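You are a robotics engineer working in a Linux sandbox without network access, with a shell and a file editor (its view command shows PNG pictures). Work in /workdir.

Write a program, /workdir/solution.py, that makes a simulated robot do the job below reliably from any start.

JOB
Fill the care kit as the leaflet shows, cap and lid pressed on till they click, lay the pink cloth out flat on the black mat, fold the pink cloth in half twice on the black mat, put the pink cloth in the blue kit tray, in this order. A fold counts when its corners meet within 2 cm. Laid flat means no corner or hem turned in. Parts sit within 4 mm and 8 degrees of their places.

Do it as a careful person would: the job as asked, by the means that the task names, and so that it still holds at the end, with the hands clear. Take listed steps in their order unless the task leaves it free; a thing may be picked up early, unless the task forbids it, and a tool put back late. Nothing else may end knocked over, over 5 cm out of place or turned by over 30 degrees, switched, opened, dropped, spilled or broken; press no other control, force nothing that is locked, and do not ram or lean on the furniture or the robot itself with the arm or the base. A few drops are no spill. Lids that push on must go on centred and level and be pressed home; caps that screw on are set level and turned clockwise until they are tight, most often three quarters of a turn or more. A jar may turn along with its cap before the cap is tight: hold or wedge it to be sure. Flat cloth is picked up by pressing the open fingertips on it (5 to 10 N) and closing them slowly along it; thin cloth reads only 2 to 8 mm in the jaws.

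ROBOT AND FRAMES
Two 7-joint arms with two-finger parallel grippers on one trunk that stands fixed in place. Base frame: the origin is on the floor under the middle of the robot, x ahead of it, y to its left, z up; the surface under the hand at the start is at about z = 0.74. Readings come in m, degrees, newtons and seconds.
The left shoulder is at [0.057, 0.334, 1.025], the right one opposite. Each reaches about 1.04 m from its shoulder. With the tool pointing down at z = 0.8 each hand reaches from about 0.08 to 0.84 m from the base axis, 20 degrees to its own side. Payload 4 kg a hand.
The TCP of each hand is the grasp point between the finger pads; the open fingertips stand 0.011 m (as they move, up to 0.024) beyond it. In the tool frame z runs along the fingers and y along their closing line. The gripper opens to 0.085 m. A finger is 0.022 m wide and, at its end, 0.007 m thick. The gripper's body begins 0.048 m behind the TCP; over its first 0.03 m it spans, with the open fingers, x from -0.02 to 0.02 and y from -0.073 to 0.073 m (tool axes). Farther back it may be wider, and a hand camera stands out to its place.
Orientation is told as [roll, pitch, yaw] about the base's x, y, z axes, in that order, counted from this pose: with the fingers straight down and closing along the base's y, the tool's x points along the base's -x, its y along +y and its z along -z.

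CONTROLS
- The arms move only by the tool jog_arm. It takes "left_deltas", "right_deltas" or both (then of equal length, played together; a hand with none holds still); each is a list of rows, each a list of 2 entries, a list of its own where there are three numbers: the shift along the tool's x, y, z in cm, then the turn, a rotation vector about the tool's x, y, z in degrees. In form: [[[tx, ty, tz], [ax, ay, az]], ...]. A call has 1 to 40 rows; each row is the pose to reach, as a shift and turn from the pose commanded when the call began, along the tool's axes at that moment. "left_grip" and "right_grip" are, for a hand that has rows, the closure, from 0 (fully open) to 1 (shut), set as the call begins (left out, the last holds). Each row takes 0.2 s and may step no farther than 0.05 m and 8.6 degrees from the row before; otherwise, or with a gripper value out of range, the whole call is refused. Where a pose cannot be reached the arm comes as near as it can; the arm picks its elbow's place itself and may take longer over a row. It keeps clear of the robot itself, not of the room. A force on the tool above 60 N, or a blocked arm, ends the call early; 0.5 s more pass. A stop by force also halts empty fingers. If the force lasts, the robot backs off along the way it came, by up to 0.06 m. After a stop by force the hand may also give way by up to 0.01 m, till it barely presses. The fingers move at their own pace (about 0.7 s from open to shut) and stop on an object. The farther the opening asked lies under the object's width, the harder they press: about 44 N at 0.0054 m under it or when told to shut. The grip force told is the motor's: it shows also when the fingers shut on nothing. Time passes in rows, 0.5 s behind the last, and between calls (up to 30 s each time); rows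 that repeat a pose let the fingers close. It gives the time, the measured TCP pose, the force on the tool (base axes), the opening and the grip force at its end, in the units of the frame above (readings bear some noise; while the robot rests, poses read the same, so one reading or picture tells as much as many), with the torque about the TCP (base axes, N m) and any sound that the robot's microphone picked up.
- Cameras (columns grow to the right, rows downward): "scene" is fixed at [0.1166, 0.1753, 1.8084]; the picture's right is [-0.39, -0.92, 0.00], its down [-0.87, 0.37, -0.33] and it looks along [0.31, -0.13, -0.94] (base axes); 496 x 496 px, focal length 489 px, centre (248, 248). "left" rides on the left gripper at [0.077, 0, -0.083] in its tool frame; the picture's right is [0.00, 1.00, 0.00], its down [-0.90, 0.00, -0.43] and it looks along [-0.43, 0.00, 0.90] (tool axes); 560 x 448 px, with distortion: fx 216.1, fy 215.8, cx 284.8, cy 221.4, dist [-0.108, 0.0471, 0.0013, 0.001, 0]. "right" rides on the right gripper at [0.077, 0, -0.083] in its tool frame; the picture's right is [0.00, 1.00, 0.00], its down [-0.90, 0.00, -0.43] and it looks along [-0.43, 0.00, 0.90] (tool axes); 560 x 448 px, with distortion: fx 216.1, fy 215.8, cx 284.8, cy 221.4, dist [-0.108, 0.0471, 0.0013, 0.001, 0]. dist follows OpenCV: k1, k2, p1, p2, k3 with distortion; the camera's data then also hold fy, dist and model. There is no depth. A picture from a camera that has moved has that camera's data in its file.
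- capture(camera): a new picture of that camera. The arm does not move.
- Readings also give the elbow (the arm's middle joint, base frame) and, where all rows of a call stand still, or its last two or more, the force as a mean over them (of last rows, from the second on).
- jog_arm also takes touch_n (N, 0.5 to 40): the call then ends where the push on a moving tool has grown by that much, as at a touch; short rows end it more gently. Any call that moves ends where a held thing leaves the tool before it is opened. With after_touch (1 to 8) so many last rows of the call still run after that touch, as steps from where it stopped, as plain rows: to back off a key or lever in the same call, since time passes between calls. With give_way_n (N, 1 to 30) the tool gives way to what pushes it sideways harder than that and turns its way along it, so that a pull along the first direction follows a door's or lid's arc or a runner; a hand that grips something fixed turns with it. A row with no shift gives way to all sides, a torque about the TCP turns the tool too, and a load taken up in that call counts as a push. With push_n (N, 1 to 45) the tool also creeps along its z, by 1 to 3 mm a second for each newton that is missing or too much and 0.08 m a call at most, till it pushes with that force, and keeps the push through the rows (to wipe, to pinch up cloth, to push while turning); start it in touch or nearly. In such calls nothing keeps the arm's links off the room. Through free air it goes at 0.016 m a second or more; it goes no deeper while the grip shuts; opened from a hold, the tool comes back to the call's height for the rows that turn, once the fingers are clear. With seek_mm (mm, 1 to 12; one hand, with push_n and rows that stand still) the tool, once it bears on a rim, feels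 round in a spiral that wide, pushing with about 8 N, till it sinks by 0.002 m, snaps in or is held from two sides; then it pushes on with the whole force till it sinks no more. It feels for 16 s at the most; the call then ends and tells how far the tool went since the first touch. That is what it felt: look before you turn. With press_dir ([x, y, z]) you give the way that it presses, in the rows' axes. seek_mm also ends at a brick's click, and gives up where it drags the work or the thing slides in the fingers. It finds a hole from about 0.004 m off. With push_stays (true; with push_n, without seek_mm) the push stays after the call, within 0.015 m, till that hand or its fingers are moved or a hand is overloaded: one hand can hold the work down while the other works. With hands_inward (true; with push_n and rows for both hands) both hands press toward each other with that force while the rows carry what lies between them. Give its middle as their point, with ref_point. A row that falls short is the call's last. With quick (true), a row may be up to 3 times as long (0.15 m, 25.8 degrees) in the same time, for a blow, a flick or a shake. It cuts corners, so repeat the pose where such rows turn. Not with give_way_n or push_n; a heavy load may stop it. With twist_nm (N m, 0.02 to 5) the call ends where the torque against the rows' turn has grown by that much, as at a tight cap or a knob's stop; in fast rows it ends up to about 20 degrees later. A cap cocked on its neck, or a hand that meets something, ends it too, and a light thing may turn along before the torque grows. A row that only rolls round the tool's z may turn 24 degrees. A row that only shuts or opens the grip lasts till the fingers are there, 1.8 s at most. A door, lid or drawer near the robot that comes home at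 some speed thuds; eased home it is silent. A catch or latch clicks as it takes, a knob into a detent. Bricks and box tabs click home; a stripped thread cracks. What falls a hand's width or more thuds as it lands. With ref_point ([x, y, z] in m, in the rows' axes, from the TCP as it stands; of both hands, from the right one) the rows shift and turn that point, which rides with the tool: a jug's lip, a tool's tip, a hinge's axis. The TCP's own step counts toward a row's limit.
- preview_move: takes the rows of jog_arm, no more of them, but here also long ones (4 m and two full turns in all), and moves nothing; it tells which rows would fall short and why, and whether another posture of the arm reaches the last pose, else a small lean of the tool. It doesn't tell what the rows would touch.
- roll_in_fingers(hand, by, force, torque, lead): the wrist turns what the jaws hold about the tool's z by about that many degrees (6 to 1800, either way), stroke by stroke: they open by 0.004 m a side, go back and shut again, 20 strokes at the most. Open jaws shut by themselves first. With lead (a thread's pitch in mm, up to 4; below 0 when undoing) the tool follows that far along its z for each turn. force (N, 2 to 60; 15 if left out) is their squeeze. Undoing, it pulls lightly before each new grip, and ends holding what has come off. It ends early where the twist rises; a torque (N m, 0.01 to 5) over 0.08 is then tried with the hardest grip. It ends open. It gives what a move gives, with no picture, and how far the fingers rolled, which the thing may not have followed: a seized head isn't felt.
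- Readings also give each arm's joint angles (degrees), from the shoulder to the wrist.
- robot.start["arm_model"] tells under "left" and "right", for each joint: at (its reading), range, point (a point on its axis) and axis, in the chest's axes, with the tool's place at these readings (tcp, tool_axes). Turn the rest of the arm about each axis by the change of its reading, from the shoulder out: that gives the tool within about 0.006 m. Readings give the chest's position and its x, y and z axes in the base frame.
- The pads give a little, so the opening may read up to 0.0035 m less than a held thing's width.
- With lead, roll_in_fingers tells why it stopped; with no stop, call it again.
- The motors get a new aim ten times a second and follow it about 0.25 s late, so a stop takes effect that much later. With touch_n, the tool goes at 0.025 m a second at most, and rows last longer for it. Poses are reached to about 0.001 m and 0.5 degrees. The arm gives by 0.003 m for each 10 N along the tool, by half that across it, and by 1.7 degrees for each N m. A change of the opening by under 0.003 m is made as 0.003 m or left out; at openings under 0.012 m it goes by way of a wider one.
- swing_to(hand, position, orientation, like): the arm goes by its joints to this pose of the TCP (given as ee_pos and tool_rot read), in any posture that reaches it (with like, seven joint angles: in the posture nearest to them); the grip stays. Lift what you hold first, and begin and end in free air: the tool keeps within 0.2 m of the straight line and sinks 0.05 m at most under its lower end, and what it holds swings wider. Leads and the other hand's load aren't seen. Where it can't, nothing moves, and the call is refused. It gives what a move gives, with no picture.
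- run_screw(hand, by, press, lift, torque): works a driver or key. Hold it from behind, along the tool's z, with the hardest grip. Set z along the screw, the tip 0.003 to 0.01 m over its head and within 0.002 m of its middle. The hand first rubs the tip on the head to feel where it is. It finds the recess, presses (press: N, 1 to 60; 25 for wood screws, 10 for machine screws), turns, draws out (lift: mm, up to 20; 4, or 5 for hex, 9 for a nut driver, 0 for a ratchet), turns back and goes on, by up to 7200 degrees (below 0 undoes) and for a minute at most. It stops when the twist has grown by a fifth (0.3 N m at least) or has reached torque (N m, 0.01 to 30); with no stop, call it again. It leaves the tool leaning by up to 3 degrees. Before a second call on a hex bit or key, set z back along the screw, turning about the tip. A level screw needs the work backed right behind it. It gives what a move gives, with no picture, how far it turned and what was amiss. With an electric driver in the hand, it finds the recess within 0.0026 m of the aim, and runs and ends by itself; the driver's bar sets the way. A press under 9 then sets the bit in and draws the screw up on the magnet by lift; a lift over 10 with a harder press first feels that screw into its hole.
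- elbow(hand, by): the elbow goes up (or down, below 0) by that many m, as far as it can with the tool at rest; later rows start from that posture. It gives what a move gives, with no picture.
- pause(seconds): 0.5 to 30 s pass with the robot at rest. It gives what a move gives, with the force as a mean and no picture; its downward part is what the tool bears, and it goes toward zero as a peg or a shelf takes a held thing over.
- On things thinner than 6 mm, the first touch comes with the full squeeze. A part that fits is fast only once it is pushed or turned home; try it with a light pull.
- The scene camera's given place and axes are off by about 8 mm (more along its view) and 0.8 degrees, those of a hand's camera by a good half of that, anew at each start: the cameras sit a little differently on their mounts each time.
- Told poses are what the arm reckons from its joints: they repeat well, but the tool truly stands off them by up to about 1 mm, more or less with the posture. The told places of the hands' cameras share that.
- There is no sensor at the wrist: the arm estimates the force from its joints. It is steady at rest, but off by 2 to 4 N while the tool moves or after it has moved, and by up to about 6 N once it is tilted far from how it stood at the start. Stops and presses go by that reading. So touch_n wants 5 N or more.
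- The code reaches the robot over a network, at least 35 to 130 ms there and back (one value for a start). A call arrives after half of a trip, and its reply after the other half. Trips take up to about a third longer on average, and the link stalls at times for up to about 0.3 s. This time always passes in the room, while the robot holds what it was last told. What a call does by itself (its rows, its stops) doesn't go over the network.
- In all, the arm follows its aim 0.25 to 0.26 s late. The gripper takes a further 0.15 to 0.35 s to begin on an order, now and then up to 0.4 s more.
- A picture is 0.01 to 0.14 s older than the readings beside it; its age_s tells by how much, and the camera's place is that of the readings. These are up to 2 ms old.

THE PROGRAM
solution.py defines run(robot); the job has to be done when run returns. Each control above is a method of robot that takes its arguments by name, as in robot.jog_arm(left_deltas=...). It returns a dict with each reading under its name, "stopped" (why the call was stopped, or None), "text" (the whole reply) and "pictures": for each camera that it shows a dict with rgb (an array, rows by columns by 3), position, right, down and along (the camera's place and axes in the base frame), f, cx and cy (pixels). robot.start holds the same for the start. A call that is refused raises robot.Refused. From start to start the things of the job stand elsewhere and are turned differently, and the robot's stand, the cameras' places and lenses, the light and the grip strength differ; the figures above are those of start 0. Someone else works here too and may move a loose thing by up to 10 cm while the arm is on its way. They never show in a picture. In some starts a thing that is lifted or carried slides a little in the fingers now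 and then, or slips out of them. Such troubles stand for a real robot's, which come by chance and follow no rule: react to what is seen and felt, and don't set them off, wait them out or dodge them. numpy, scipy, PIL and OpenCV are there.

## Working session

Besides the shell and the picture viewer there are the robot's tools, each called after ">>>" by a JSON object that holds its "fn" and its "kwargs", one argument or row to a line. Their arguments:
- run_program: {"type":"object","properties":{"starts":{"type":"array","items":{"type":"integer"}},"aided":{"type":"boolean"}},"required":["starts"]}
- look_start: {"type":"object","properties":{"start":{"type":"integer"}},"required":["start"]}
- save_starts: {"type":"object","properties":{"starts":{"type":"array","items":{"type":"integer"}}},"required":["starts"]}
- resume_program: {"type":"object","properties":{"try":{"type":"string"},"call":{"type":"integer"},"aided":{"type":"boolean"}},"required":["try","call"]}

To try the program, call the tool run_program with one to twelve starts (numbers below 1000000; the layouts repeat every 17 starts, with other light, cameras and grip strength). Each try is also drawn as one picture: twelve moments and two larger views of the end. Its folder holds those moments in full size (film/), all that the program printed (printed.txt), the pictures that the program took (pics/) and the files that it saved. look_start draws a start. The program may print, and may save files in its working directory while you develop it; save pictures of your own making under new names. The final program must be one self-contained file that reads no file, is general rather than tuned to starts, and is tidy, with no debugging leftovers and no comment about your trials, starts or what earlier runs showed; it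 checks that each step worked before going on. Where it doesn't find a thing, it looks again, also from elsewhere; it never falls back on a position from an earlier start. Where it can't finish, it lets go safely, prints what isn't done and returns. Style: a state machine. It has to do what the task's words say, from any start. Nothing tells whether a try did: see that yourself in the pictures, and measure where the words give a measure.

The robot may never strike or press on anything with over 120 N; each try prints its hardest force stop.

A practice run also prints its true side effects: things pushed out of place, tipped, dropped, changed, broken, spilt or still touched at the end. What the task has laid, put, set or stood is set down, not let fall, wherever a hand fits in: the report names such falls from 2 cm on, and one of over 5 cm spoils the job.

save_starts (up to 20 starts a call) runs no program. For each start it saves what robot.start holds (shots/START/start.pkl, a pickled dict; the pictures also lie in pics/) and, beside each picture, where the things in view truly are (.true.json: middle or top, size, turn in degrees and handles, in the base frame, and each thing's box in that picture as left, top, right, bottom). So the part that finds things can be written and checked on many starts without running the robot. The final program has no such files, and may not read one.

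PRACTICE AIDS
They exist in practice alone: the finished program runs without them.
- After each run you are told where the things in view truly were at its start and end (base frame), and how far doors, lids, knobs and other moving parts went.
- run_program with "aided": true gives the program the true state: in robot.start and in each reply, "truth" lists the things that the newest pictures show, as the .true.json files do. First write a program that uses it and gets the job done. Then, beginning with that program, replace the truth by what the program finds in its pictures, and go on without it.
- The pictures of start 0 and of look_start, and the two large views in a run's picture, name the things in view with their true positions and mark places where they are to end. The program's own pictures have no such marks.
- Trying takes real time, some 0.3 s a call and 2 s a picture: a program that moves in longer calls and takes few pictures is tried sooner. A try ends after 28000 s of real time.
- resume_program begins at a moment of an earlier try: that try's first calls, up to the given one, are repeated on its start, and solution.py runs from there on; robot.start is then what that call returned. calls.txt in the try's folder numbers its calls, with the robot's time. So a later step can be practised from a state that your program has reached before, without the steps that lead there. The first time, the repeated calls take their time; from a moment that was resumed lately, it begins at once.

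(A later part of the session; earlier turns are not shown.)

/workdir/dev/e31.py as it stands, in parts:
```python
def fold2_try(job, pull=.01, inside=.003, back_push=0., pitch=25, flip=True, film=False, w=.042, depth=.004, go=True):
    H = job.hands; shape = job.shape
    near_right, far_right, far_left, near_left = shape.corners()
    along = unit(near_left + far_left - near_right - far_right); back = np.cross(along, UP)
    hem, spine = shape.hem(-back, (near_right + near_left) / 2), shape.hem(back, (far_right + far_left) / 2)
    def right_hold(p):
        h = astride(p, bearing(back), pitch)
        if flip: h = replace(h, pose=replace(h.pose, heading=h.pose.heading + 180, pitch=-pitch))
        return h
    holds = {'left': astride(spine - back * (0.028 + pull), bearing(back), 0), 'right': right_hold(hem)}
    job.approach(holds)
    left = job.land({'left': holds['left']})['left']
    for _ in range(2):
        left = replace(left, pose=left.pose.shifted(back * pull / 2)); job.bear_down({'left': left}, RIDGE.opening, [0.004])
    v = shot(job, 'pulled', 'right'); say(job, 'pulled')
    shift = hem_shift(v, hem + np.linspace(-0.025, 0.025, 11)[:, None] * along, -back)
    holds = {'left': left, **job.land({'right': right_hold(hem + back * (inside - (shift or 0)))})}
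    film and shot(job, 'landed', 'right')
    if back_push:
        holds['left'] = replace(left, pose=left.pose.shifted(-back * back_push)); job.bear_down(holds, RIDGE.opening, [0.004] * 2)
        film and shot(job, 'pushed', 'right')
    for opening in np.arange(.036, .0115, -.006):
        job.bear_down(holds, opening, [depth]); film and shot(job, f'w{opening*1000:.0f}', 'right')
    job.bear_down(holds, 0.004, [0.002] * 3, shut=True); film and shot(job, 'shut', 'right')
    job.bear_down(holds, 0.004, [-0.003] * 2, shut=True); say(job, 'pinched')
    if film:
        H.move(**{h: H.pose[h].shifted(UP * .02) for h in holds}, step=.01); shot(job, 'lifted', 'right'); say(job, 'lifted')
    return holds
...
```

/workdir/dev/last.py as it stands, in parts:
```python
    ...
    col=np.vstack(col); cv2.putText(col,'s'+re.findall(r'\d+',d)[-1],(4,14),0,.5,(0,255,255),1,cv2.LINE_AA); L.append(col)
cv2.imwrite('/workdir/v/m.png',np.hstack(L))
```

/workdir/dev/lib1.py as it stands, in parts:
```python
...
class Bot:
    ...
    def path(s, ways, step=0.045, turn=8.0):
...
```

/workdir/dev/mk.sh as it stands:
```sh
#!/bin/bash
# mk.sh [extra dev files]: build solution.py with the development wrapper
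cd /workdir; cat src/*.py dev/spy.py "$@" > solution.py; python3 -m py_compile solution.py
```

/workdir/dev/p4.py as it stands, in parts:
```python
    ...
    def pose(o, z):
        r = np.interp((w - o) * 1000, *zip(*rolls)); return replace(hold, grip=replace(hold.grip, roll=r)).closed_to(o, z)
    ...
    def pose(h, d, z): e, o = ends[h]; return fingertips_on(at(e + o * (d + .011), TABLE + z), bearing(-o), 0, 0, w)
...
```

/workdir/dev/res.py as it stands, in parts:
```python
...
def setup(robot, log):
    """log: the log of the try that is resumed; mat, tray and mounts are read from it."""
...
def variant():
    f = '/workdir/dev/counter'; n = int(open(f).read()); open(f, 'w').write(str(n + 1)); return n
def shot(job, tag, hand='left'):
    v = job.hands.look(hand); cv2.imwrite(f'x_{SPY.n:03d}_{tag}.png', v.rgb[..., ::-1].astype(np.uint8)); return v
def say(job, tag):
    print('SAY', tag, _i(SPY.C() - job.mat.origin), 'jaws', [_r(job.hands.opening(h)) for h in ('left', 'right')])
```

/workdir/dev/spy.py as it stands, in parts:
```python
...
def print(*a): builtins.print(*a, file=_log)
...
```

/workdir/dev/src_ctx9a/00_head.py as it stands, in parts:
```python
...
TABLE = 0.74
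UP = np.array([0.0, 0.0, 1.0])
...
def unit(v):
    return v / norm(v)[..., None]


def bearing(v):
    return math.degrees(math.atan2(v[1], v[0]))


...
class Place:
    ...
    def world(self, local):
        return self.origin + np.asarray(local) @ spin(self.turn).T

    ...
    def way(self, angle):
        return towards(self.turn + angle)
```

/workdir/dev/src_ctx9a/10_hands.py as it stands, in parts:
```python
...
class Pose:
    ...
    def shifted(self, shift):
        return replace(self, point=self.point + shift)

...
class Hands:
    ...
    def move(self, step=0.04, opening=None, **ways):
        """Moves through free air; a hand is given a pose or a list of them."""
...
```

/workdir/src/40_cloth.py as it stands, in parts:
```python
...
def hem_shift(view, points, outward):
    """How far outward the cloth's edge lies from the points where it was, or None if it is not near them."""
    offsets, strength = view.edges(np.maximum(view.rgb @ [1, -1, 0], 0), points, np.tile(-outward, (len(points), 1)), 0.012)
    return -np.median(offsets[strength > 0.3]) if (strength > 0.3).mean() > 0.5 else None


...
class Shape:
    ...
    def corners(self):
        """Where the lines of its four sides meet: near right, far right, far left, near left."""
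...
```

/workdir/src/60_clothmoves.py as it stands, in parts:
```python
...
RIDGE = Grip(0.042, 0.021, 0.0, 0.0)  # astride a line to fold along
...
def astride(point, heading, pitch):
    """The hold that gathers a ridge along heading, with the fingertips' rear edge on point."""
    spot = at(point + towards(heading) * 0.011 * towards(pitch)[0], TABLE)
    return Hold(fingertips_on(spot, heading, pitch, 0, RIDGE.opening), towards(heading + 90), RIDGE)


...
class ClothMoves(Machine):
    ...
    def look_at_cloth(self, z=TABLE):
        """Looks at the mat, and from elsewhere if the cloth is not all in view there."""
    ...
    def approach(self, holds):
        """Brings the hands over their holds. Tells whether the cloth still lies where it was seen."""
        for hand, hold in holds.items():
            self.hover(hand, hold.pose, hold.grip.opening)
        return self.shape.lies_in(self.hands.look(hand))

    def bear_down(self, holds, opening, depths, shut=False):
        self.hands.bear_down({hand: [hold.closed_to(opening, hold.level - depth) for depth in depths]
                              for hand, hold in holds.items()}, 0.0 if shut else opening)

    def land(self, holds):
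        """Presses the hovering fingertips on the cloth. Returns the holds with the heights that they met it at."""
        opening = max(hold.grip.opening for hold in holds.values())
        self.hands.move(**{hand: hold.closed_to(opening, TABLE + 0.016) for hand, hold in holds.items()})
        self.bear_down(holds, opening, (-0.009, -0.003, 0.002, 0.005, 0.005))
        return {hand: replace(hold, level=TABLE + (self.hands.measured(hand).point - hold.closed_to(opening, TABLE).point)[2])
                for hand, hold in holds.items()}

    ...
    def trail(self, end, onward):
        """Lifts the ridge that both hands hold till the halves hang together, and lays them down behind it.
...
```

>>> {"fn": "resume_program", "kwargs": {
  "try": "075_start12",
  "call": 89,
  "aided": true
}}

```text
start 12: the program ran to its end; ended at 222 s after 29 calls; force stops 0; side effects: kit cloth is still touched; picture: runs/076_start12/film.png
truly, at the start (base frame, m): blue mist bottle middle [0.566, -0.272, 0.784], turned -126.0 degrees; red dust blower middle [0.46, -0.328, 0.784], turned 35.0 degrees; silver polish tin middle [0.444, -0.408, 0.755], turned 92.0 degrees; brown dropper bottle middle [0.299, -0.151, 0.774], turned -7.0 degrees; green swab tube middle [0.317, -0.41, 0.773], turned -74.0 degrees; yellow port brush middle [0.734, -0.315, 0.77], turned -111.0 degrees; orange pump cap middle [0.662, -0.205, 0.754], turned -152.0 degrees; purple tin lid middle [0.599, -0.349, 0.745], turned -19.0 degrees; pink cloth middle [0.851, 0.3, 0.76], its own corners [[0.894, 0.207, 0.777], [0.865, 0.294, 0.741], [0.86, 0.417, 0.741], [0.784, 0.211, 0.741]], 31% lying open; black mat top [0.482, 0.23, 0.74], turned -90.0 degrees; kit case top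 [0.522, -0.11, 0.744], turned -90.0 degrees; blue kit tray middle [0.475, -0.11, 0.752], turned -90.0 degrees; care kit leaflet middle [0.809, -0.058, 0.873], turned -93.0 degrees; pocketed middle frame middle [0.497, -0.525, 0.756], turned -90.0 degrees
truly, at the end (base frame, m): blue mist bottle middle [0.566, -0.272, 0.784], turned -126.0 degrees; red dust blower middle [0.46, -0.328, 0.784], turned 35.0 degrees; silver polish tin middle [0.444, -0.408, 0.755], turned 92.0 degrees; brown dropper bottle middle [0.299, -0.151, 0.774], turned -7.0 degrees; green swab tube middle [0.317, -0.41, 0.773], turned -74.0 degrees; yellow port brush middle [0.734, -0.315, 0.77], turned -111.0 degrees; orange pump cap middle [0.662, -0.205, 0.754], turned -152.0 degrees; purple tin lid middle [0.599, -0.349, 0.745], turned -19.0 degrees; pink cloth middle [0.46, 0.2, 0.747], its own corners [[0.383, 0.069, 0.741], [0.385, 0.331, 0.741], [0.395, 0.324, 0.742], [0.391, 0.079, 0.742]], 46% lying open; black mat top [0.482, 0.23, 0.74], turned -90.0 degrees; kit case top [0.522, -0.11, 0.744], turned -90.0 degrees; blue kit tray middle [0.475, -0.11, 0.752], turned -90.0 degrees; care kit leaflet middle [0.809, -0.058, 0.873], turned -93.0 degrees
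```

```bash
cd /workdir; cat > dev/xs.py <<'EOF'
"""xs.py RUN cols scale [crop] [pattern]: montage of the x_*.png pictures"""
import sys, glob, os, cv2, numpy as np
runs, cols, sc = sys.argv[1].split(','), int(sys.argv[2]), float(sys.argv[3])
crop = eval(sys.argv[4]) if len(sys.argv) > 4 else None
pats = sys.argv[5].split(',') if len(sys.argv) > 5 else ['']
L = []
for r in runs:
  for d in sorted(glob.glob(f'/workdir/runs/{r}*'), key=lambda d: int(d.split('start')[-1])):
    for f in sorted(f for p in pats for f in glob.glob(f'{d}/x_*{p}*.png')):
        im = cv2.imread(f)
        if crop: im = im[crop[1]:crop[3], crop[0]:crop[2]]
        im = cv2.resize(im, None, fx=sc, fy=sc, interpolation=cv2.INTER_AREA if sc < 1 else cv2.INTER_CUBIC)
        cv2.putText(im, d.split('/')[-1].replace('_start', 's') + ' ' + os.path.basename(f)[2:-4], (4, 14), 0, 0.5, (0, 255, 255), 1, cv2.LINE_AA); L.append(im)
while len(L) % cols: L.append(np.zeros_like(L[0]))
cv2.imwrite('/workdir/v/m.png', np.vstack([np.hstack(L[i:i + cols]) for i in range(0, len(L), cols)]))
EOF
grep -E "SAY|hem_shift" runs/076_start12/log.txt; python3 dev/xs.py 076 3 2.2 "(170,110,400,290)"
```

```text
SAY pulled [[-94, -180, 1], [-94, 114, 1], [-91, 114, 2], [-92, -173, 2]] jaws [42.8, 42.0]
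    hem_shift -3.6
SAY pinched [[-99, -161, 1], [-96, 101, 1], [-85, 98, 2], [-91, -153, 2]] jaws [2.3, 2.1]
SAY lifted [[-98, -161, 1], [-96, 101, 1], [-86, 94, 2], [-90, -151, 2]] jaws [2.1, 2.1]
```

View /workdir/v/m.png

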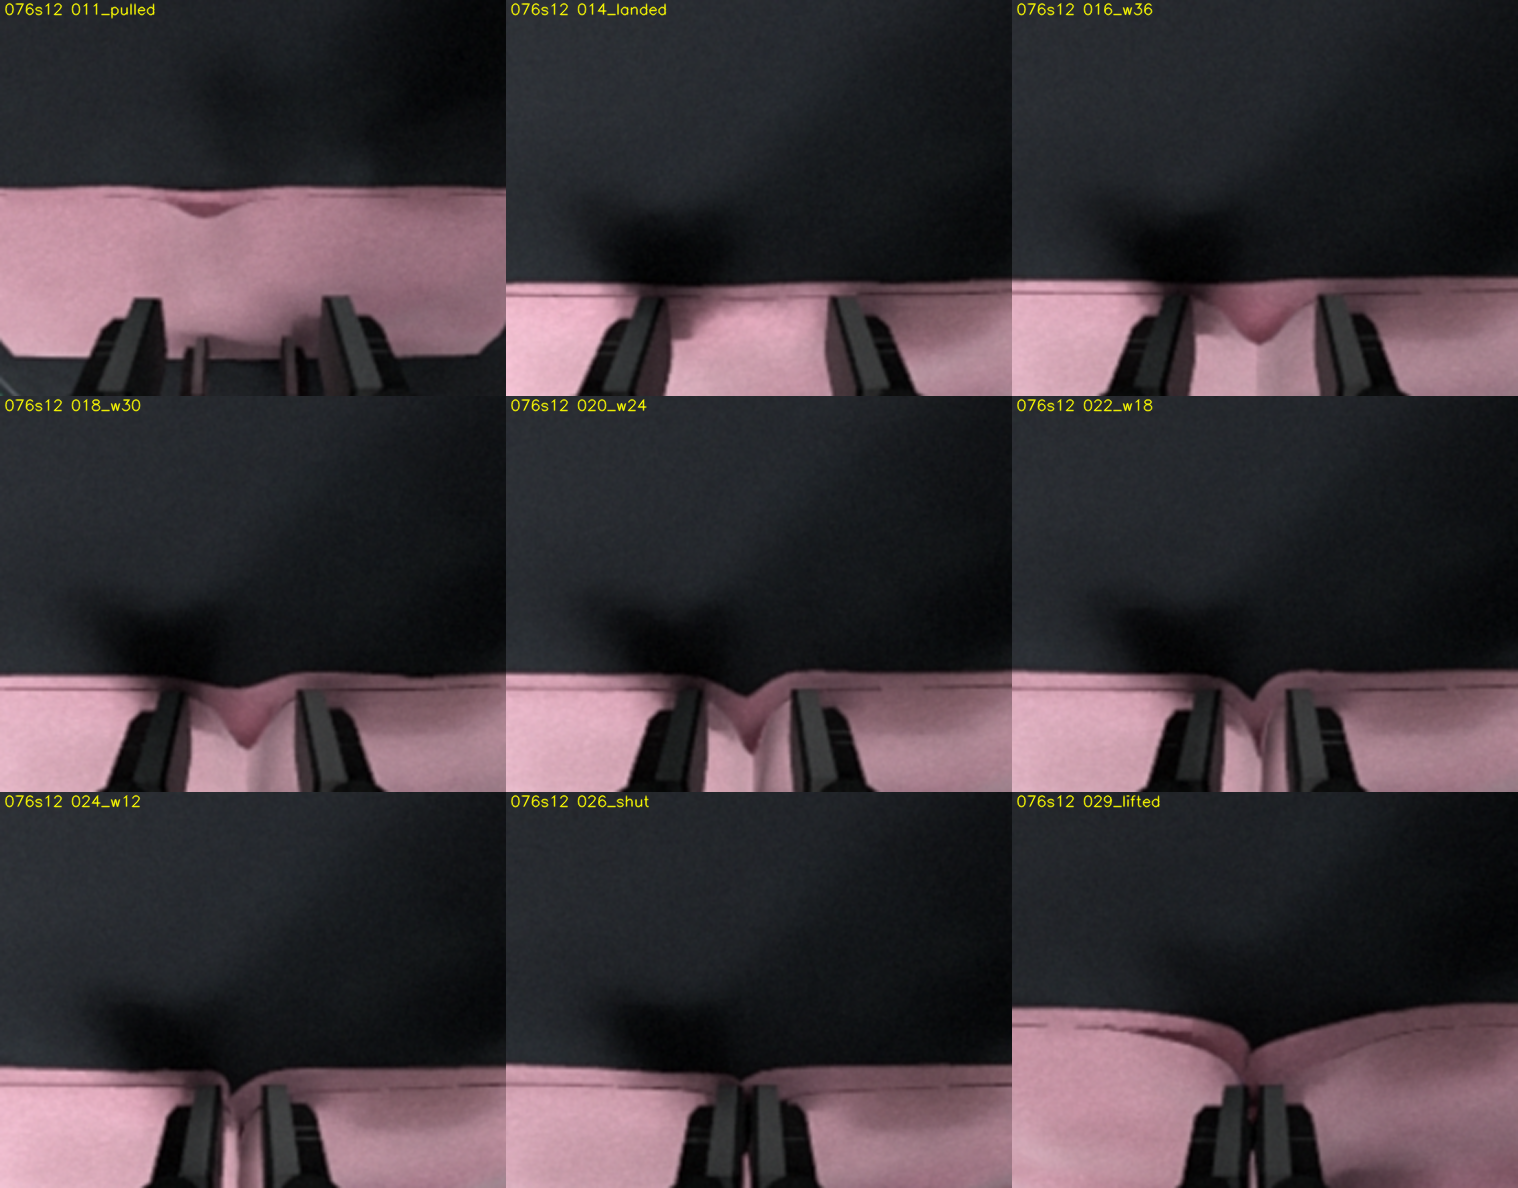

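```bash
cd /workdir && echo 0 > dev/counter && python3 - <<'EOF'
s = open('dev/e31.py').read()
s = s[:s.index('def fold2_try')] + '''def fold2_try(job, pull=.01, inside=.003, back_push=0., pitch=25, flip=True, film=('landed', 'w30', 'w18', 'shut'), depth=.004, stand=.028):
    H = job.hands; shape = job.shape
    def pic(tag):
        if tag in film: shot(job, tag, 'right')
    near_right, far_right, far_left, near_left = shape.corners()
    along = unit(near_left + far_left - near_right - far_right); back = np.cross(along, UP)
    hem, spine = shape.hem(-back, (near_right + near_left) / 2), shape.hem(back, (far_right + far_left) / 2)
    def right_hold(p):
        h = astride(p, bearing(back), pitch)
        if flip: h = replace(h, pose=replace(h.pose, heading=h.pose.heading + 180, pitch=-pitch))
        return h
    holds = {'left': astride(spine - back * (stand + pull), bearing(back), 0), 'right': right_hold(hem)}
    job.approach(holds)
    left = job.land({'left': holds['left']})['left']
    for _ in range(2):
        left = replace(left, pose=left.pose.shifted(back * pull / 2)); job.bear_down({'left': left}, RIDGE.opening, [0.004])
    v = shot(job, 'pulled', 'right'); say(job, 'pulled')
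    shift = hem_shift(v, hem + np.linspace(-0.025, 0.025, 11)[:, None] * along, -back)
    holds = {'left': left, **job.land({'right': right_hold(hem + back * (inside - (shift or 0)))})}
    pic('landed')
    if back_push:
        holds['left'] = replace(left, pose=left.pose.shifted(-back * back_push)); job.bear_down(holds, RIDGE.opening, [0.004] * 2); pic('pushed'); say(job, 'pushed')
    for opening in np.arange(.036, .0115, -.006):
        job.bear_down(holds, opening, [depth]); pic(f'w{opening*1000:.0f}')
    job.bear_down(holds, 0.004, [0.002] * 3, shut=True); pic('shut')
    job.bear_down(holds, 0.004, [-0.003] * 2, shut=True); say(job, 'pinched')
    H.move(**{h: H.pose[h].shifted(UP * .04) for h in holds}, step=.012); shot(job, 'lifted', 'right'); say(job, 'lifted')
    return holds
def _run(robot):
    job = setup(robot, '/workdir/runs/075_start12/log.txt'); job.folds = 1
    job.look_at_cloth(TABLE + .002)
    V = [dict(pull=.018, inside=.003), dict(pull=.018, inside=.003, back_push=.008, film=('landed', 'pushed', 'w30', 'shut'))][variant()]; print('SAY', V)
    fold2_try(job, **V); job.folds = 2
    job.trail(job.mat.world([0.01, -0.125, 0]), job.mat.way(-90)); job.look_at_cloth(TABLE + .004)
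'''
open('dev/e31.py', 'w').write(s)
EOF
dev/mk.sh dev/res.py dev/e31.py
```

```text
(no output)
```

>>> {"fn": "resume_program", "kwargs": {
  "try": "075_start12",
  "call": 89,
  "aided": true
}}

```text
start 12: the program ran to its end; ended at 244 s after 35 calls; force stops 0; side effects: none; picture: runs/077_start12/film.png
truly, at the start (base frame, m): blue mist bottle middle [0.566, -0.272, 0.784], turned -126.0 degrees; red dust blower middle [0.46, -0.328, 0.784], turned 35.0 degrees; silver polish tin middle [0.444, -0.408, 0.755], turned 92.0 degrees; brown dropper bottle middle [0.299, -0.151, 0.774], turned -7.0 degrees; green swab tube middle [0.317, -0.41, 0.773], turned -74.0 degrees; yellow port brush middle [0.734, -0.315, 0.77], turned -111.0 degrees; orange pump cap middle [0.662, -0.205, 0.754], turned -152.0 degrees; purple tin lid middle [0.599, -0.349, 0.745], turned -19.0 degrees; pink cloth middle [0.851, 0.3, 0.76], its own corners [[0.894, 0.207, 0.777], [0.865, 0.294, 0.741], [0.86, 0.417, 0.741], [0.784, 0.211, 0.741]], 31% lying open; black mat top [0.482, 0.23, 0.74], turned -90.0 degrees; kit case top [0.522, -0.11, 0.744], turned -90.0 degrees; blue kit tray middle [0.475, -0.11, 0.752], turned -90.0 degrees; care kit leaflet middle [0.809, -0.058, 0.873], turned -93.0 degrees; pocketed middle frame middle [0.497, -0.525, 0.756], turned -90.0 degrees
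truly, at the end (base frame, m): blue mist bottle middle [0.566, -0.272, 0.784], turned -126.0 degrees; red dust blower middle [0.46, -0.328, 0.784], turned 35.0 degrees; silver polish tin middle [0.444, -0.408, 0.755], turned 92.0 degrees; brown dropper bottle middle [0.299, -0.151, 0.774], turned -7.0 degrees; green swab tube middle [0.317, -0.41, 0.773], turned -74.0 degrees; yellow port brush middle [0.734, -0.315, 0.77], turned -111.0 degrees; orange pump cap middle [0.662, -0.205, 0.754], turned -152.0 degrees; purple tin lid middle [0.599, -0.349, 0.745], turned -19.0 degrees; pink cloth middle [0.499, 0.165, 0.744], its own corners [[0.411, 0.235, 0.741], [0.42, 0.231, 0.742], [0.45, 0.235, 0.744], [0.446, 0.233, 0.741]], 27% lying open; black mat top [0.482, 0.23, 0.74], turned -90.0 degrees; kit case top [0.522, -0.11, 0.744], turned -90.0 degrees; pocketed middle frame middle [0.497, -0.525, 0.756], turned -90.0 degrees; wide parts rest middle [0.497, -0.575, 0.746], turned -90.0 degrees; copper backed screen middle [0.497, -0.625, 0.754], turned -90.0 degrees; blue kit tray middle [0.475, -0.11, 0.752], turned -90.0 degrees; black loudspeaker middle [0.455, -0.711, 0.756], turned -90.0 degrees
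```

>>> {"fn": "resume_program", "kwargs": {
  "try": "075_start12",
  "call": 89,
  "aided": true
}}

```text
start 12: the program ran to its end; ended at 243 s after 36 calls; force stops 0; side effects: none; picture: runs/078_start12/film.png
truly, at the start (base frame, m): blue mist bottle middle [0.566, -0.272, 0.784], turned -126.0 degrees; red dust blower middle [0.46, -0.328, 0.784], turned 35.0 degrees; silver polish tin middle [0.444, -0.408, 0.755], turned 92.0 degrees; brown dropper bottle middle [0.299, -0.151, 0.774], turned -7.0 degrees; green swab tube middle [0.317, -0.41, 0.773], turned -74.0 degrees; yellow port brush middle [0.734, -0.315, 0.77], turned -111.0 degrees; orange pump cap middle [0.662, -0.205, 0.754], turned -152.0 degrees; purple tin lid middle [0.599, -0.349, 0.745], turned -19.0 degrees; pink cloth middle [0.851, 0.3, 0.76], its own corners [[0.894, 0.207, 0.777], [0.865, 0.294, 0.741], [0.86, 0.417, 0.741], [0.784, 0.211, 0.741]], 31% lying open; black mat top [0.482, 0.23, 0.74], turned -90.0 degrees; kit case top [0.522, -0.11, 0.744], turned -90.0 degrees; blue kit tray middle [0.475, -0.11, 0.752], turned -90.0 degrees; care kit leaflet middle [0.809, -0.058, 0.873], turned -93.0 degrees; pocketed middle frame middle [0.497, -0.525, 0.756], turned -90.0 degrees
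truly, at the end (base frame, m): blue mist bottle middle [0.566, -0.272, 0.784], turned -126.0 degrees; red dust blower middle [0.46, -0.328, 0.784], turned 35.0 degrees; silver polish tin middle [0.444, -0.408, 0.755], turned 92.0 degrees; brown dropper bottle middle [0.299, -0.151, 0.774], turned -7.0 degrees; green swab tube middle [0.317, -0.41, 0.773], turned -74.0 degrees; yellow port brush middle [0.734, -0.315, 0.77], turned -111.0 degrees; orange pump cap middle [0.662, -0.205, 0.754], turned -152.0 degrees; purple tin lid middle [0.599, -0.349, 0.745], turned -19.0 degrees; pink cloth middle [0.505, 0.16, 0.748], its own corners [[0.454, 0.246, 0.741], [0.448, 0.248, 0.741], [0.453, 0.242, 0.743], [0.426, 0.191, 0.741]], 26% lying open; black mat top [0.482, 0.23, 0.74], turned -90.0 degrees; kit case top [0.522, -0.11, 0.744], turned -90.0 degrees; pocketed middle frame middle [0.497, -0.525, 0.756], turned -90.0 degrees; wide parts rest middle [0.497, -0.575, 0.746], turned -90.0 degrees; copper backed screen middle [0.497, -0.625, 0.754], turned -90.0 degrees; blue kit tray middle [0.475, -0.11, 0.752], turned -90.0 degrees; black loudspeaker middle [0.455, -0.711, 0.756], turned -90.0 degrees
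```

```bash
cd /workdir; grep -hE "SAY|hem_shift|STORY" runs/07[78]_start12/log.txt; python3 dev/xs.py 077,078 6 1.3 "(185,130,385,290)"
```

```text
SAY {'pull': 0.018, 'inside': 0.003}
SAY pulled [[-92, -177, 1], [-92, 113, 1], [-82, 112, 2], [-88, -169, 2]] jaws [42.8, 42.0]
    hem_shift -7.8
SAY pinched [[-99, -160, 1], [-97, 95, 1], [-70, 103, 2], [-71, -161, 1]] jaws [2.1, 2.1]
SAY lifted [[-100, -148, 1], [-95, 86, 1], [-69, 93, 2], [-73, -150, 2]] jaws [2.1, 2.1]
STORY 49 T-B[1,4][2,3] J2.1/2.1 26 all39 [-9,4][30,4][26,2]
SAY {'pull': 0.018, 'inside': 0.003, 'back_push': 0.008, 'film': ('landed', 'pushed', 'w30', 'shut')}
SAY pulled [[-91, -177, 1], [-92, 113, 1], [-84, 111, 2], [-87, -169, 2]] jaws [42.8, 42.0]
    hem_shift -7.9
SAY pushed [[-91, -177, 1], [-92, 113, 1], [-83, 112, 2], [-87, -169, 2]] jaws [42.8, 42.8]
SAY pinched [[-98, -159, 1], [-96, 97, 1], [-81, 100, 2], [-93, -147, 2]] jaws [2.1, 1.7]
SAY lifted [[-95, -152, 1], [-92, 91, 1], [-79, 92, 2], [-95, -133, 1]] jaws [2.1, 1.7]
STORY 49 T-B[1,4][2,3] J2.1/1.7 25 all62 [6,-2][5,-6][-22,-57]
```

View /workdir/v/m.png

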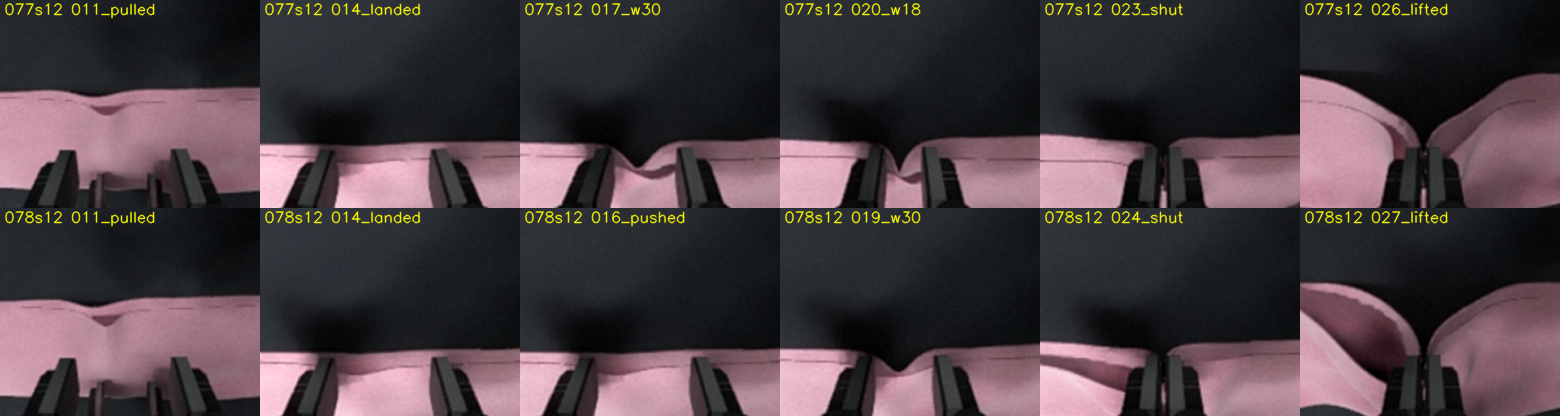

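```bash
cd /workdir && for s in 6 11 5; do echo s$s; sed -n '/STATE stow/,$p' runs/075_start$s/log.txt | sed -E 's/F=\[[^]]*\]//g; s/\{[^}]*\}//' | paste -sd' ' | sed 's/  #/\n#/g' | sed -E 's/ +/ /g' | cut -c1-190 | sed -n '4,5p;11,18p'; done; for r in runs/074_start*; do grep -q "STATE stow" $r/log.txt && echo $r && sed -n '/STATE stow/,$p' $r/log.txt | sed -E 's/F=\[[^]]*\]//g; s/\{[^}]*\}//' | paste -sd' ' | sed 's/  #/\n#/g' | sed -E 's/ +/ /g' | cut -c1-190 | sed -n '4,18p'; done | head -34
```

```text
s6
#122 capture right lies_in True 
#123 t=263.4 r [595.2, 92.3, 778.3] [-0.2, -0.2, -88.9] w=42.6/0.1 cloth [[-60, 3, 1], [-60, 1, 2], [-57, -4, 4], [-48, 1, 1]] 0.26 
#129 t=271.3 r [596.7, 94.2, 766.5] [0.2, 0.1, -88.9] w=11.8/0.0 cloth [[-61, 1, 1], [-60, -1, 2], [-59, -13, 4], [-48, 0, 1]] 0.24 
#130 t=272.4 r [595.8, 93.0, 766.4] [0.1, 0.1, -89.2] w=1.5/39.1 cloth [[-61, 1, 1], [-60, -1, 2], [-58, -17, 4], [-49, 0, 1]] 0.24 
#131 t=273.4 r [594.8, 92.3, 768.3] [-0.1, 0.0, -89.2] w=1.5/38.7 cloth [[-60, 2, 1], [-60, -1, 2], [-58, -17, 4], [-48, 0, 1]] 0.24 gather [('right', [91.0, 0.0, 0.0], 0, 0.0015)] 
#132 t=278.6 r [621.8, -177.3, 779.8] [-0.1, -0.1, -89.7] w=1.5/38.6 cloth [[-18, -242, 21], [-11, -242, 24], [-20, -289, 7], [-5, -242, 17]] 0.27 
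#133 t=279.8 r [622.3, -177.2, 769.7] [0.1, 0.0, -89.7] w=14.4/0.7 cloth [[-18, -242, 20], [-11, -242, 23], [-20, -289, 7], [-6, -242, 16]] 0.27 
#134 t=280.8 r [622.3, -177.0, 769.2] [0.2, 0.1, -89.7] w=26.2/0.0 cloth [[-19, -242, 16], [-13, -242, 17], [-19, -292, 7], [-7, -242, 12]] 0.27 
#135 t=281.9 r [622.1, -177.6, 768.1] [0.3, 0.2, -89.6] w=38.4/0.1 cloth [[-20, -242, 5], [-14, -243, 6], [-17, -295, 7], [-8, -242, 5]] 0.27 
#136 t=282.9 r [622.1, -177.6, 768.1] [0.3, 0.2, -89.7] w=38.4/0.0 cloth [[-20, -242, 5], [-14, -243, 6], [-17, -295, 7], [-8, -242, 5]] 0.27 
s11
#172 capture right lies_in True 
#173 t=344.6 r [549.1, 145.4, 778.5] [0.2, 0.0, -88.8] w=42.1/0.0 cloth [[-56, 3, 1], [-58, 5, 2], [-61, -3, 3], [-45, 1, 1]] 0.26 
#179 t=352.7 r [550.5, 146.5, 766.6] [0.4, 0.2, -88.7] w=12.0/1.2 cloth [[-56, 3, 2], [-57, 4, 3], [-67, -26, 7], [-45, 1, 1]] 0.24 
#180 t=354.3 r [549.7, 146.5, 766.3] [0.3, 0.2, -88.6] w=1.6/34.9 cloth [[-54, 3, 2], [-55, 4, 3], [-66, -26, 7], [-43, 1, 1]] 0.24 
#181 t=355.3 r [548.9, 145.3, 768.5] [0.2, 0.0, -88.6] w=1.6/34.7 cloth [[-51, 3, 2], [-53, 5, 3], [-66, -26, 3], [-41, 1, 1]] 0.24 gather [('right', [91.0, 0.0, 0.0], 0, 0.0016)] 
#182 t=360.3 r [573.1, -127.9, 780.5] [0.1, 0.0, -90.1] w=1.6/34.8 cloth [[-13, -259, 6], [-15, -255, 6], [-37, -297, 5], [-4, -264, 5]] 0.25 
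#183 t=361.6 r [572.6, -127.6, 770.6] [0.1, 0.0, -90.1] w=13.5/0.0 cloth [[-13, -258, 6], [-15, -255, 6], [-38, -295, 5], [-4, -263, 5]] 0.25 
#184 t=363.1 r [572.9, -127.5, 770.2] [0.1, 0.1, -90.1] w=25.5/0.1 cloth [[-13, -258, 6], [-15, -254, 6], [-37, -293, 5], [-4, -263, 5]] 0.25 
#185 t=364.3 r [572.9, -127.7, 768.9] [0.1, 0.1, -90.1] w=38.0/0.0 cloth [[-13, -258, 6], [-15, -254, 6], [-37, -292, 5], [-4, -263, 5]] 0.26 
#186 t=365.2 r [572.9, -127.7, 768.9] [0.1, 0.1, -90.1] w=38.0/0.0 cloth [[-13, -258, 6], [-15, -254, 6], [-37, -292, 5], [-4, -263, 5]] 0.26 
s5
#155 capture right lies_in True 
#156 t=323.4 r [594.6, 48.1, 778.7] [-0.1, 0.2, -88.6] w=41.9/0.1 cloth [[-57, -27, 1], [-56, 7, 1], [-55, 1, 6], [-35, -33, 1]] 0.25 
#162 t=332.4 r [596.2, 48.2, 766.0] [0.2, 0.4, -88.2] w=12.5/3.1 cloth [[-57, -27, 1], [-56, 6, 1], [-59, -13, 8], [-35, -33, 1]] 0.24 
#163 t=334.1 r [595.9, 47.5, 766.2] [-0.2, 0.4, -88.4] w=7.7/26.9 cloth [[-57, -27, 1], [-56, 6, 1], [-60, -18, 7], [-35, -33, 1]] 0.24 
#164 t=335.1 r [594.4, 47.9, 768.2] [-0.3, 0.2, -88.4] w=7.0/26.1 cloth [[-57, -27, 1], [-56, 7, 1], [-61, -17, 5], [-35, -33, 1]] 0.24 gather [('right', [92.0, 0.0, 0.0], 0, 0.007)] 
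#165 t=340.5 r [621.0, -227.7, 780.5] [0.0, 0.1, -89.8] w=1.6/7.8 cloth [[-11, -231, 30], [-8, -230, 31], [-26, -289, 6], [6, -243, 23]] 0.26 
#166 t=341.8 r [621.2, -227.5, 769.0] [0.1, 0.1, -90.3] w=13.4/0.0 cloth [[-11, -231, 31], [-8, -231, 32], [-26, -289, 6], [6, -243, 23]] 0.26 
#167 t=343.0 r [621.1, -227.5, 768.5] [0.1, 0.2, -90.3] w=25.6/0.0 cloth [[-12, -232, 30], [-9, -232, 31], [-25, -291, 6], [6, -243, 22]] 0.27 
#168 t=344.2 r [621.0, -227.5, 767.3] [0.2, 0.2, -90.3] w=38.4/0.3 cloth [[-14, -234, 29], [-11, -234, 30], [-25, -293, 6], [5, -243, 19]] 0.27 
#169 t=345.2 r [621.0, -227.5, 767.4] [0.2, 0.2, -90.3] w=38.4/0.1 cloth [[-14, -234, 29], [-11, -234, 30], [-25, -293, 6], [5, -243, 19]] 0.27 
runs/074_start1
#117 t=251.1 r [548.1, -48.4, 780.4] [-4.3, -0.2, -175.6] w=48.1/0.1 cloth [[-34, 38, 1], [-43, 33, 1], [-105, -2, 1], [-102, -12, 1]] 0.27 
#118 t=252.7 r [548.5, -48.1, 763.4] [-4.1, -0.1, -175.6] w=48.3/1.2 cloth [[-34, 38, 1], [-43, 33, 1], [-106, -3, 1], [-102, -12, 1]] 0.27 
#119 t=253.9 r [549.2, -49.0, 763.7] [-3.9, 0.1, -175.9] w=43.3/4.4 cloth [[-34, 38, 1], [-43, 33, 1], [-106, -5, 1], [-102, -12, 1]] 0.26 
#120 t=255.2 r [550.0, -45.6, 764.2] [-3.9, -0.1, -175.6] w=37.2/3.7 cloth [[-35, 39, 1], [-43, 33, 1], [-106, -4, 1], [-102, -12, 1]] 0.27 
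#121 t=256.5 r [549.9, -42.8, 765.0] [-3.9, 0.2, -175.8] w=30.0/3.8 cloth [[-35, 39, 1], [-43, 33, 1], [-106, -4, 1], [-102, -11, 1]] 0.27 
#122 t=257.7 r [550.3, -40.6, 765.0] [-4.0, 0.1, -175.5] w=24.8/3.5 cloth [[-36, 40, 1], [-44, 35, 1], [-106, -4, 1], [-102, -10, 1]] 0.26 
#123 t=259.0 r [548.9, -34.2, 765.3] [-4.5, 0.4, -175.6] w=18.5/2.0 cloth [[-39, 46, 1], [-47, 40, 1], [-109, -1, 1], [-104, -6, 1]] 0.26 
#124 t=260.4 r [548.9, -29.7, 765.4] [-4.9, 0.2, -175.7] w=11.1/2.8 cloth [[-39, 46, 1], [-48, 40, 1], [-110, -2, 1], [-104, -6, 1]] 0.25 
#125 t=261.5 r [548.6, -28.1, 765.5] [-4.4, 0.3, -175.8] w=2.1/41.0 cloth [[-40, 48, 1], [-49, 41, 1], [-112, -6, 1], [-104, -5, 1]] 0.25 
#126 t=262.5 r [546.7, -26.4, 766.9] [-4.4, 0.0, -175.7] w=2.1/41.1 cloth [[-39, 51, 1], [-49, 44, 1], [-112, -2, 1], [-104, -1, 1]] 0.26 pinch [('right', [5.0, 0.0, 0.0], 0, 0.0021)] 
#127 t=267.9 r [622.4, -305.5, 782.7] [0.1, 0.1, -175.3] w=2.1/40.6 cloth [[22, -229, 39], [23, -243, 46], [-43, -285, 6], [-30, -266, 5]] 0.27 
#128 t=269.5 r [622.4, -305.4, 782.8] [0.1, 0.1, -175.3] w=30.0/0.1 cloth [[22, -230, 39], [23, -243, 46], [-43, -285, 5], [-30, -265, 5]] 0.28 
#129 t=270.4 r [622.4, -305.4, 782.7] [0.1, 0.1, -175.3] w=30.0/0.2 cloth [[22, -230, 39], [23, -243, 46], [-43, -285, 5], [-30, -265, 5]] 0.28 
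#130 t=272.0 r [622.8, -304.8, 837.2] [0.1, 0.1, -175.3] w=30.0/0.1 cloth [[22, -230, 39], [23, -243, 46], [-43, -285, 5], [-30, -265, 5]] 0.28 
#131 t=274.6 r [400.5, -398.8, 1050.1] [0.0, 19.9, -160.1] w=30.0/0.1 cloth [[22, -230, 39], [23, -243, 46], [-43, -285, 5], [-30, -265, 5]] 0.28 STATE check_stowed t=274.6 wall=961 
runs/074_start11
#117 t=251.2 r [497.6, 158.1, 780.5] [-4.4, 0.0, -173.1] w=48.4/0.1 cloth [[-20, 44, 1], [8, 51, 1], [-110, 3, 1], [-99, 6, 1]] 0.34 
#118 t=252.8 r [497.7, 159.1, 763.4] [-4.2, 0.0, -173.1] w=48.9/0.9 cloth [[-20, 44, 1], [8, 51, 1], [-110, 3, 1], [-99, 6, 1]] 0.34 
#119 t=254.0 r [498.2, 159.1, 763.7] [-4.1, 0.1, -173.2] w=42.4/3.4 cloth [[-20, 44, 1], [8, 51, 1], [-110, 3, 1], [-99, 6, 1]] 0.34 
#120 t=255.3 r [498.9, 161.8, 764.5] [-4.0, 0.0, -173.2] w=35.6/3.2 cloth [[-20, 44, 1], [8, 51, 1], [-110, 4, 1], [-99, 6, 1]] 0.33 
#121 t=256.6 r [499.0, 164.4, 765.0] [-4.2, 0.0, -172.9] w=29.1/2.8 cloth [[-20, 44, 1], [8, 51, 1], [-110, 4, 1], [-99, 6, 1]] 0.32 
#122 t=257.9 r [498.8, 167.8, 765.2] [-4.2, 0.2, -173.1] w=23.9/1.9 cloth [[-20, 44, 1], [8, 52, 1], [-110, 5, 1], [-99, 8, 1]] 0.31 
#123 t=259.2 r [498.5, 170.9, 765.2] [-4.1, 0.1, -173.1] w=17.7/1.8 cloth [[-20, 44, 1], [7, 54, 1], [-110, 8, 1], [-99, 11, 1]] 0.31 
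#124 t=260.4 r [498.6, 173.5, 765.1] [-4.2, 0.0, -173.3] w=11.7/3.1 cloth [[-20, 44, 1], [7, 57, 1], [-110, 6, 1], [-100, 12, 1]] 0.31 
#125 t=262.1 r [496.6, 179.5, 765.1] [-4.6, 0.0, -173.1] w=2.3/7.7 cloth [[-20, 45, 1], [7, 62, 1], [-113, 6, 1], [-100, 21, 1]] 0.3 
#126 t=263.1 r [494.4, 180.7, 767.2] [-4.6, -0.2, -173.0] w=2.1/6.5 cloth [[-20, 45, 1], [7, 62, 1], [-113, 7, 1], [-100, 22, 1]] 0.3 pinch [('right', [7.0, 0.0, 0.0], 0, 0.0021)] 
#127 t=268.7 r [572.5, -104.4, 782.1] [-0.1, -0.3, -173.1] w=2.1/5.9 cloth [[74, -183, 1], [7, -238, 29], [-50, -294, 5], [-38, -257, 5]] 0.34 
#128 t=270.2 r [572.5, -104.4, 782.1] [-0.1, -0.3, -173.1] w=29.9/0.1 cloth [[74, -183, 1], [7, -238, 29], [-50, -294, 5], [-38, -257, 5]] 0.35 
#129 t=271.2 r [572.5, -104.4, 782.1] [-0.1, -0.3, -173.1] w=29.9/0.0 cloth [[74, -183, 1], [7, -238, 29], [-50, -294, 5], [-38, -257, 5]] 0.35 
#130 t=272.8 r [572.3, -104.5, 837.9] [-0.1, -0.2, -173.1] w=29.9/0.0 cloth [[74, -183, 1], [7, -238, 29], [-50, -294, 5], [-38, -257, 5]] 0.35 
#131 t=275.8 r [399.4, -400.0, 1049.6] [0.1, 20.3, -159.8] w=29.9/0.0 cloth [[74, -183, 1], [7, -238, 29], [-50, -294, 5], [-38, -257, 5]] 0.35 STATE check_stowed t=275.8 wall=891 
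runs/074_start12
#92 t=187.7 r [468.2, 101.1, 780.3] [-4.4, 0.1, -177.3] w=48.1/0.0 cloth [[-86, -148, 1], [-92, 112, 1], [-69, 126, 1], [-87, -139, 2]] 0.46 
```

```bash
cd /workdir && cat dev/rows.py; python3 dev/rows.py 075 7 225 3,0
```

```text
"""rows.py RUN cols size [starts] [first]: one row of top views for each start"""
import sys,glob,re,cv2,numpy as np
no,cols,size=sys.argv[1],int(sys.argv[2]),int(sys.argv[3]); first=int(sys.argv[5]) if len(sys.argv)>5 else 0
ds=sorted(glob.glob(f'/workdir/runs/{no}*'),key=lambda d:int(re.findall(r'\d+',d)[-1]))
if len(sys.argv)>4 and sys.argv[4]!='all': ds=[d for d in ds if re.findall(r'\d+',d)[-1] in sys.argv[4].split(',')]
L=[]
for d in ds:
    fs=sorted(glob.glob(d+'/dbg_*.png'),key=lambda f:int(re.findall(r'\d+',f)[-1]))[first:][:cols]
    row=[cv2.resize(cv2.imread(f),(size,size),interpolation=cv2.INTER_AREA) for f in fs]
    while len(row)<cols: row.append(np.zeros((size,size,3),np.uint8))
    row=np.hstack(row); cv2.putText(row,'s'+re.findall(r'\d+',d)[-1],(4,14),0,.5,(0,255,255),1,cv2.LINE_AA); L.append(row)
cv2.imwrite('/workdir/v/m.png',np.vstack(L))
```

View /workdir/v/m.png

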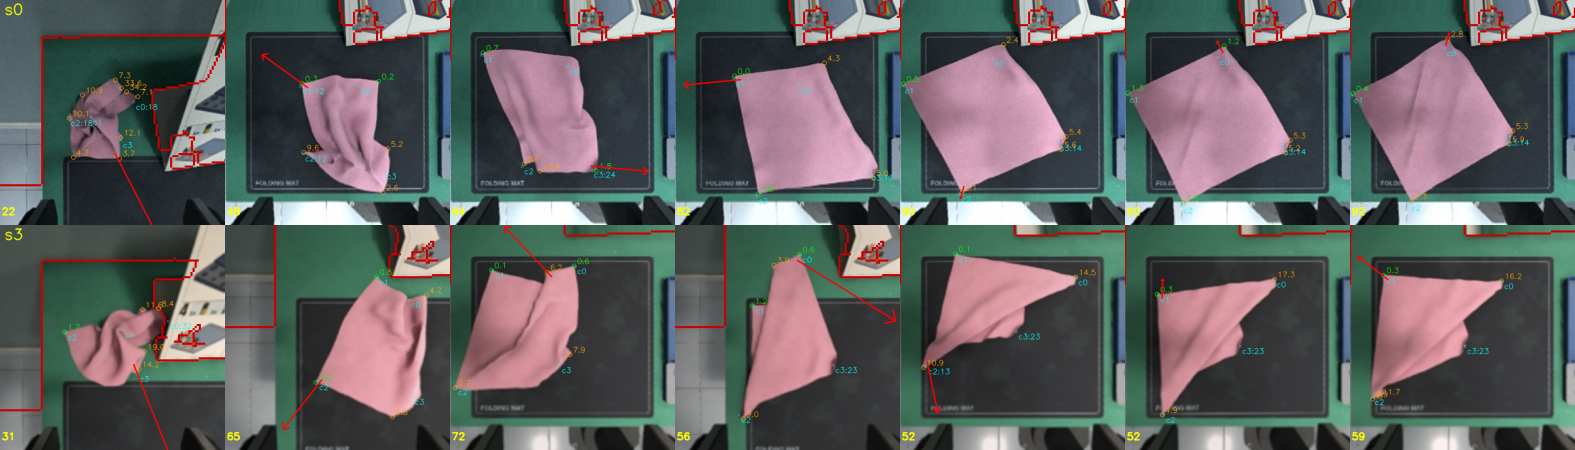

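```bash
cd /workdir && python3 dev/rows.py 075 6 260 3,0 7 && cp v/m.png v/a.png && python3 dev/rows.py 075 6 260 3,0 13 && python3 -c "
import cv2,numpy as np
a,b=cv2.imread('v/a.png'),cv2.imread('v/m.png'); cv2.imwrite('v/m.png',np.vstack([a[:260],b[:260],a[260:],b[260:]]))"
```

```text
(no output)
```

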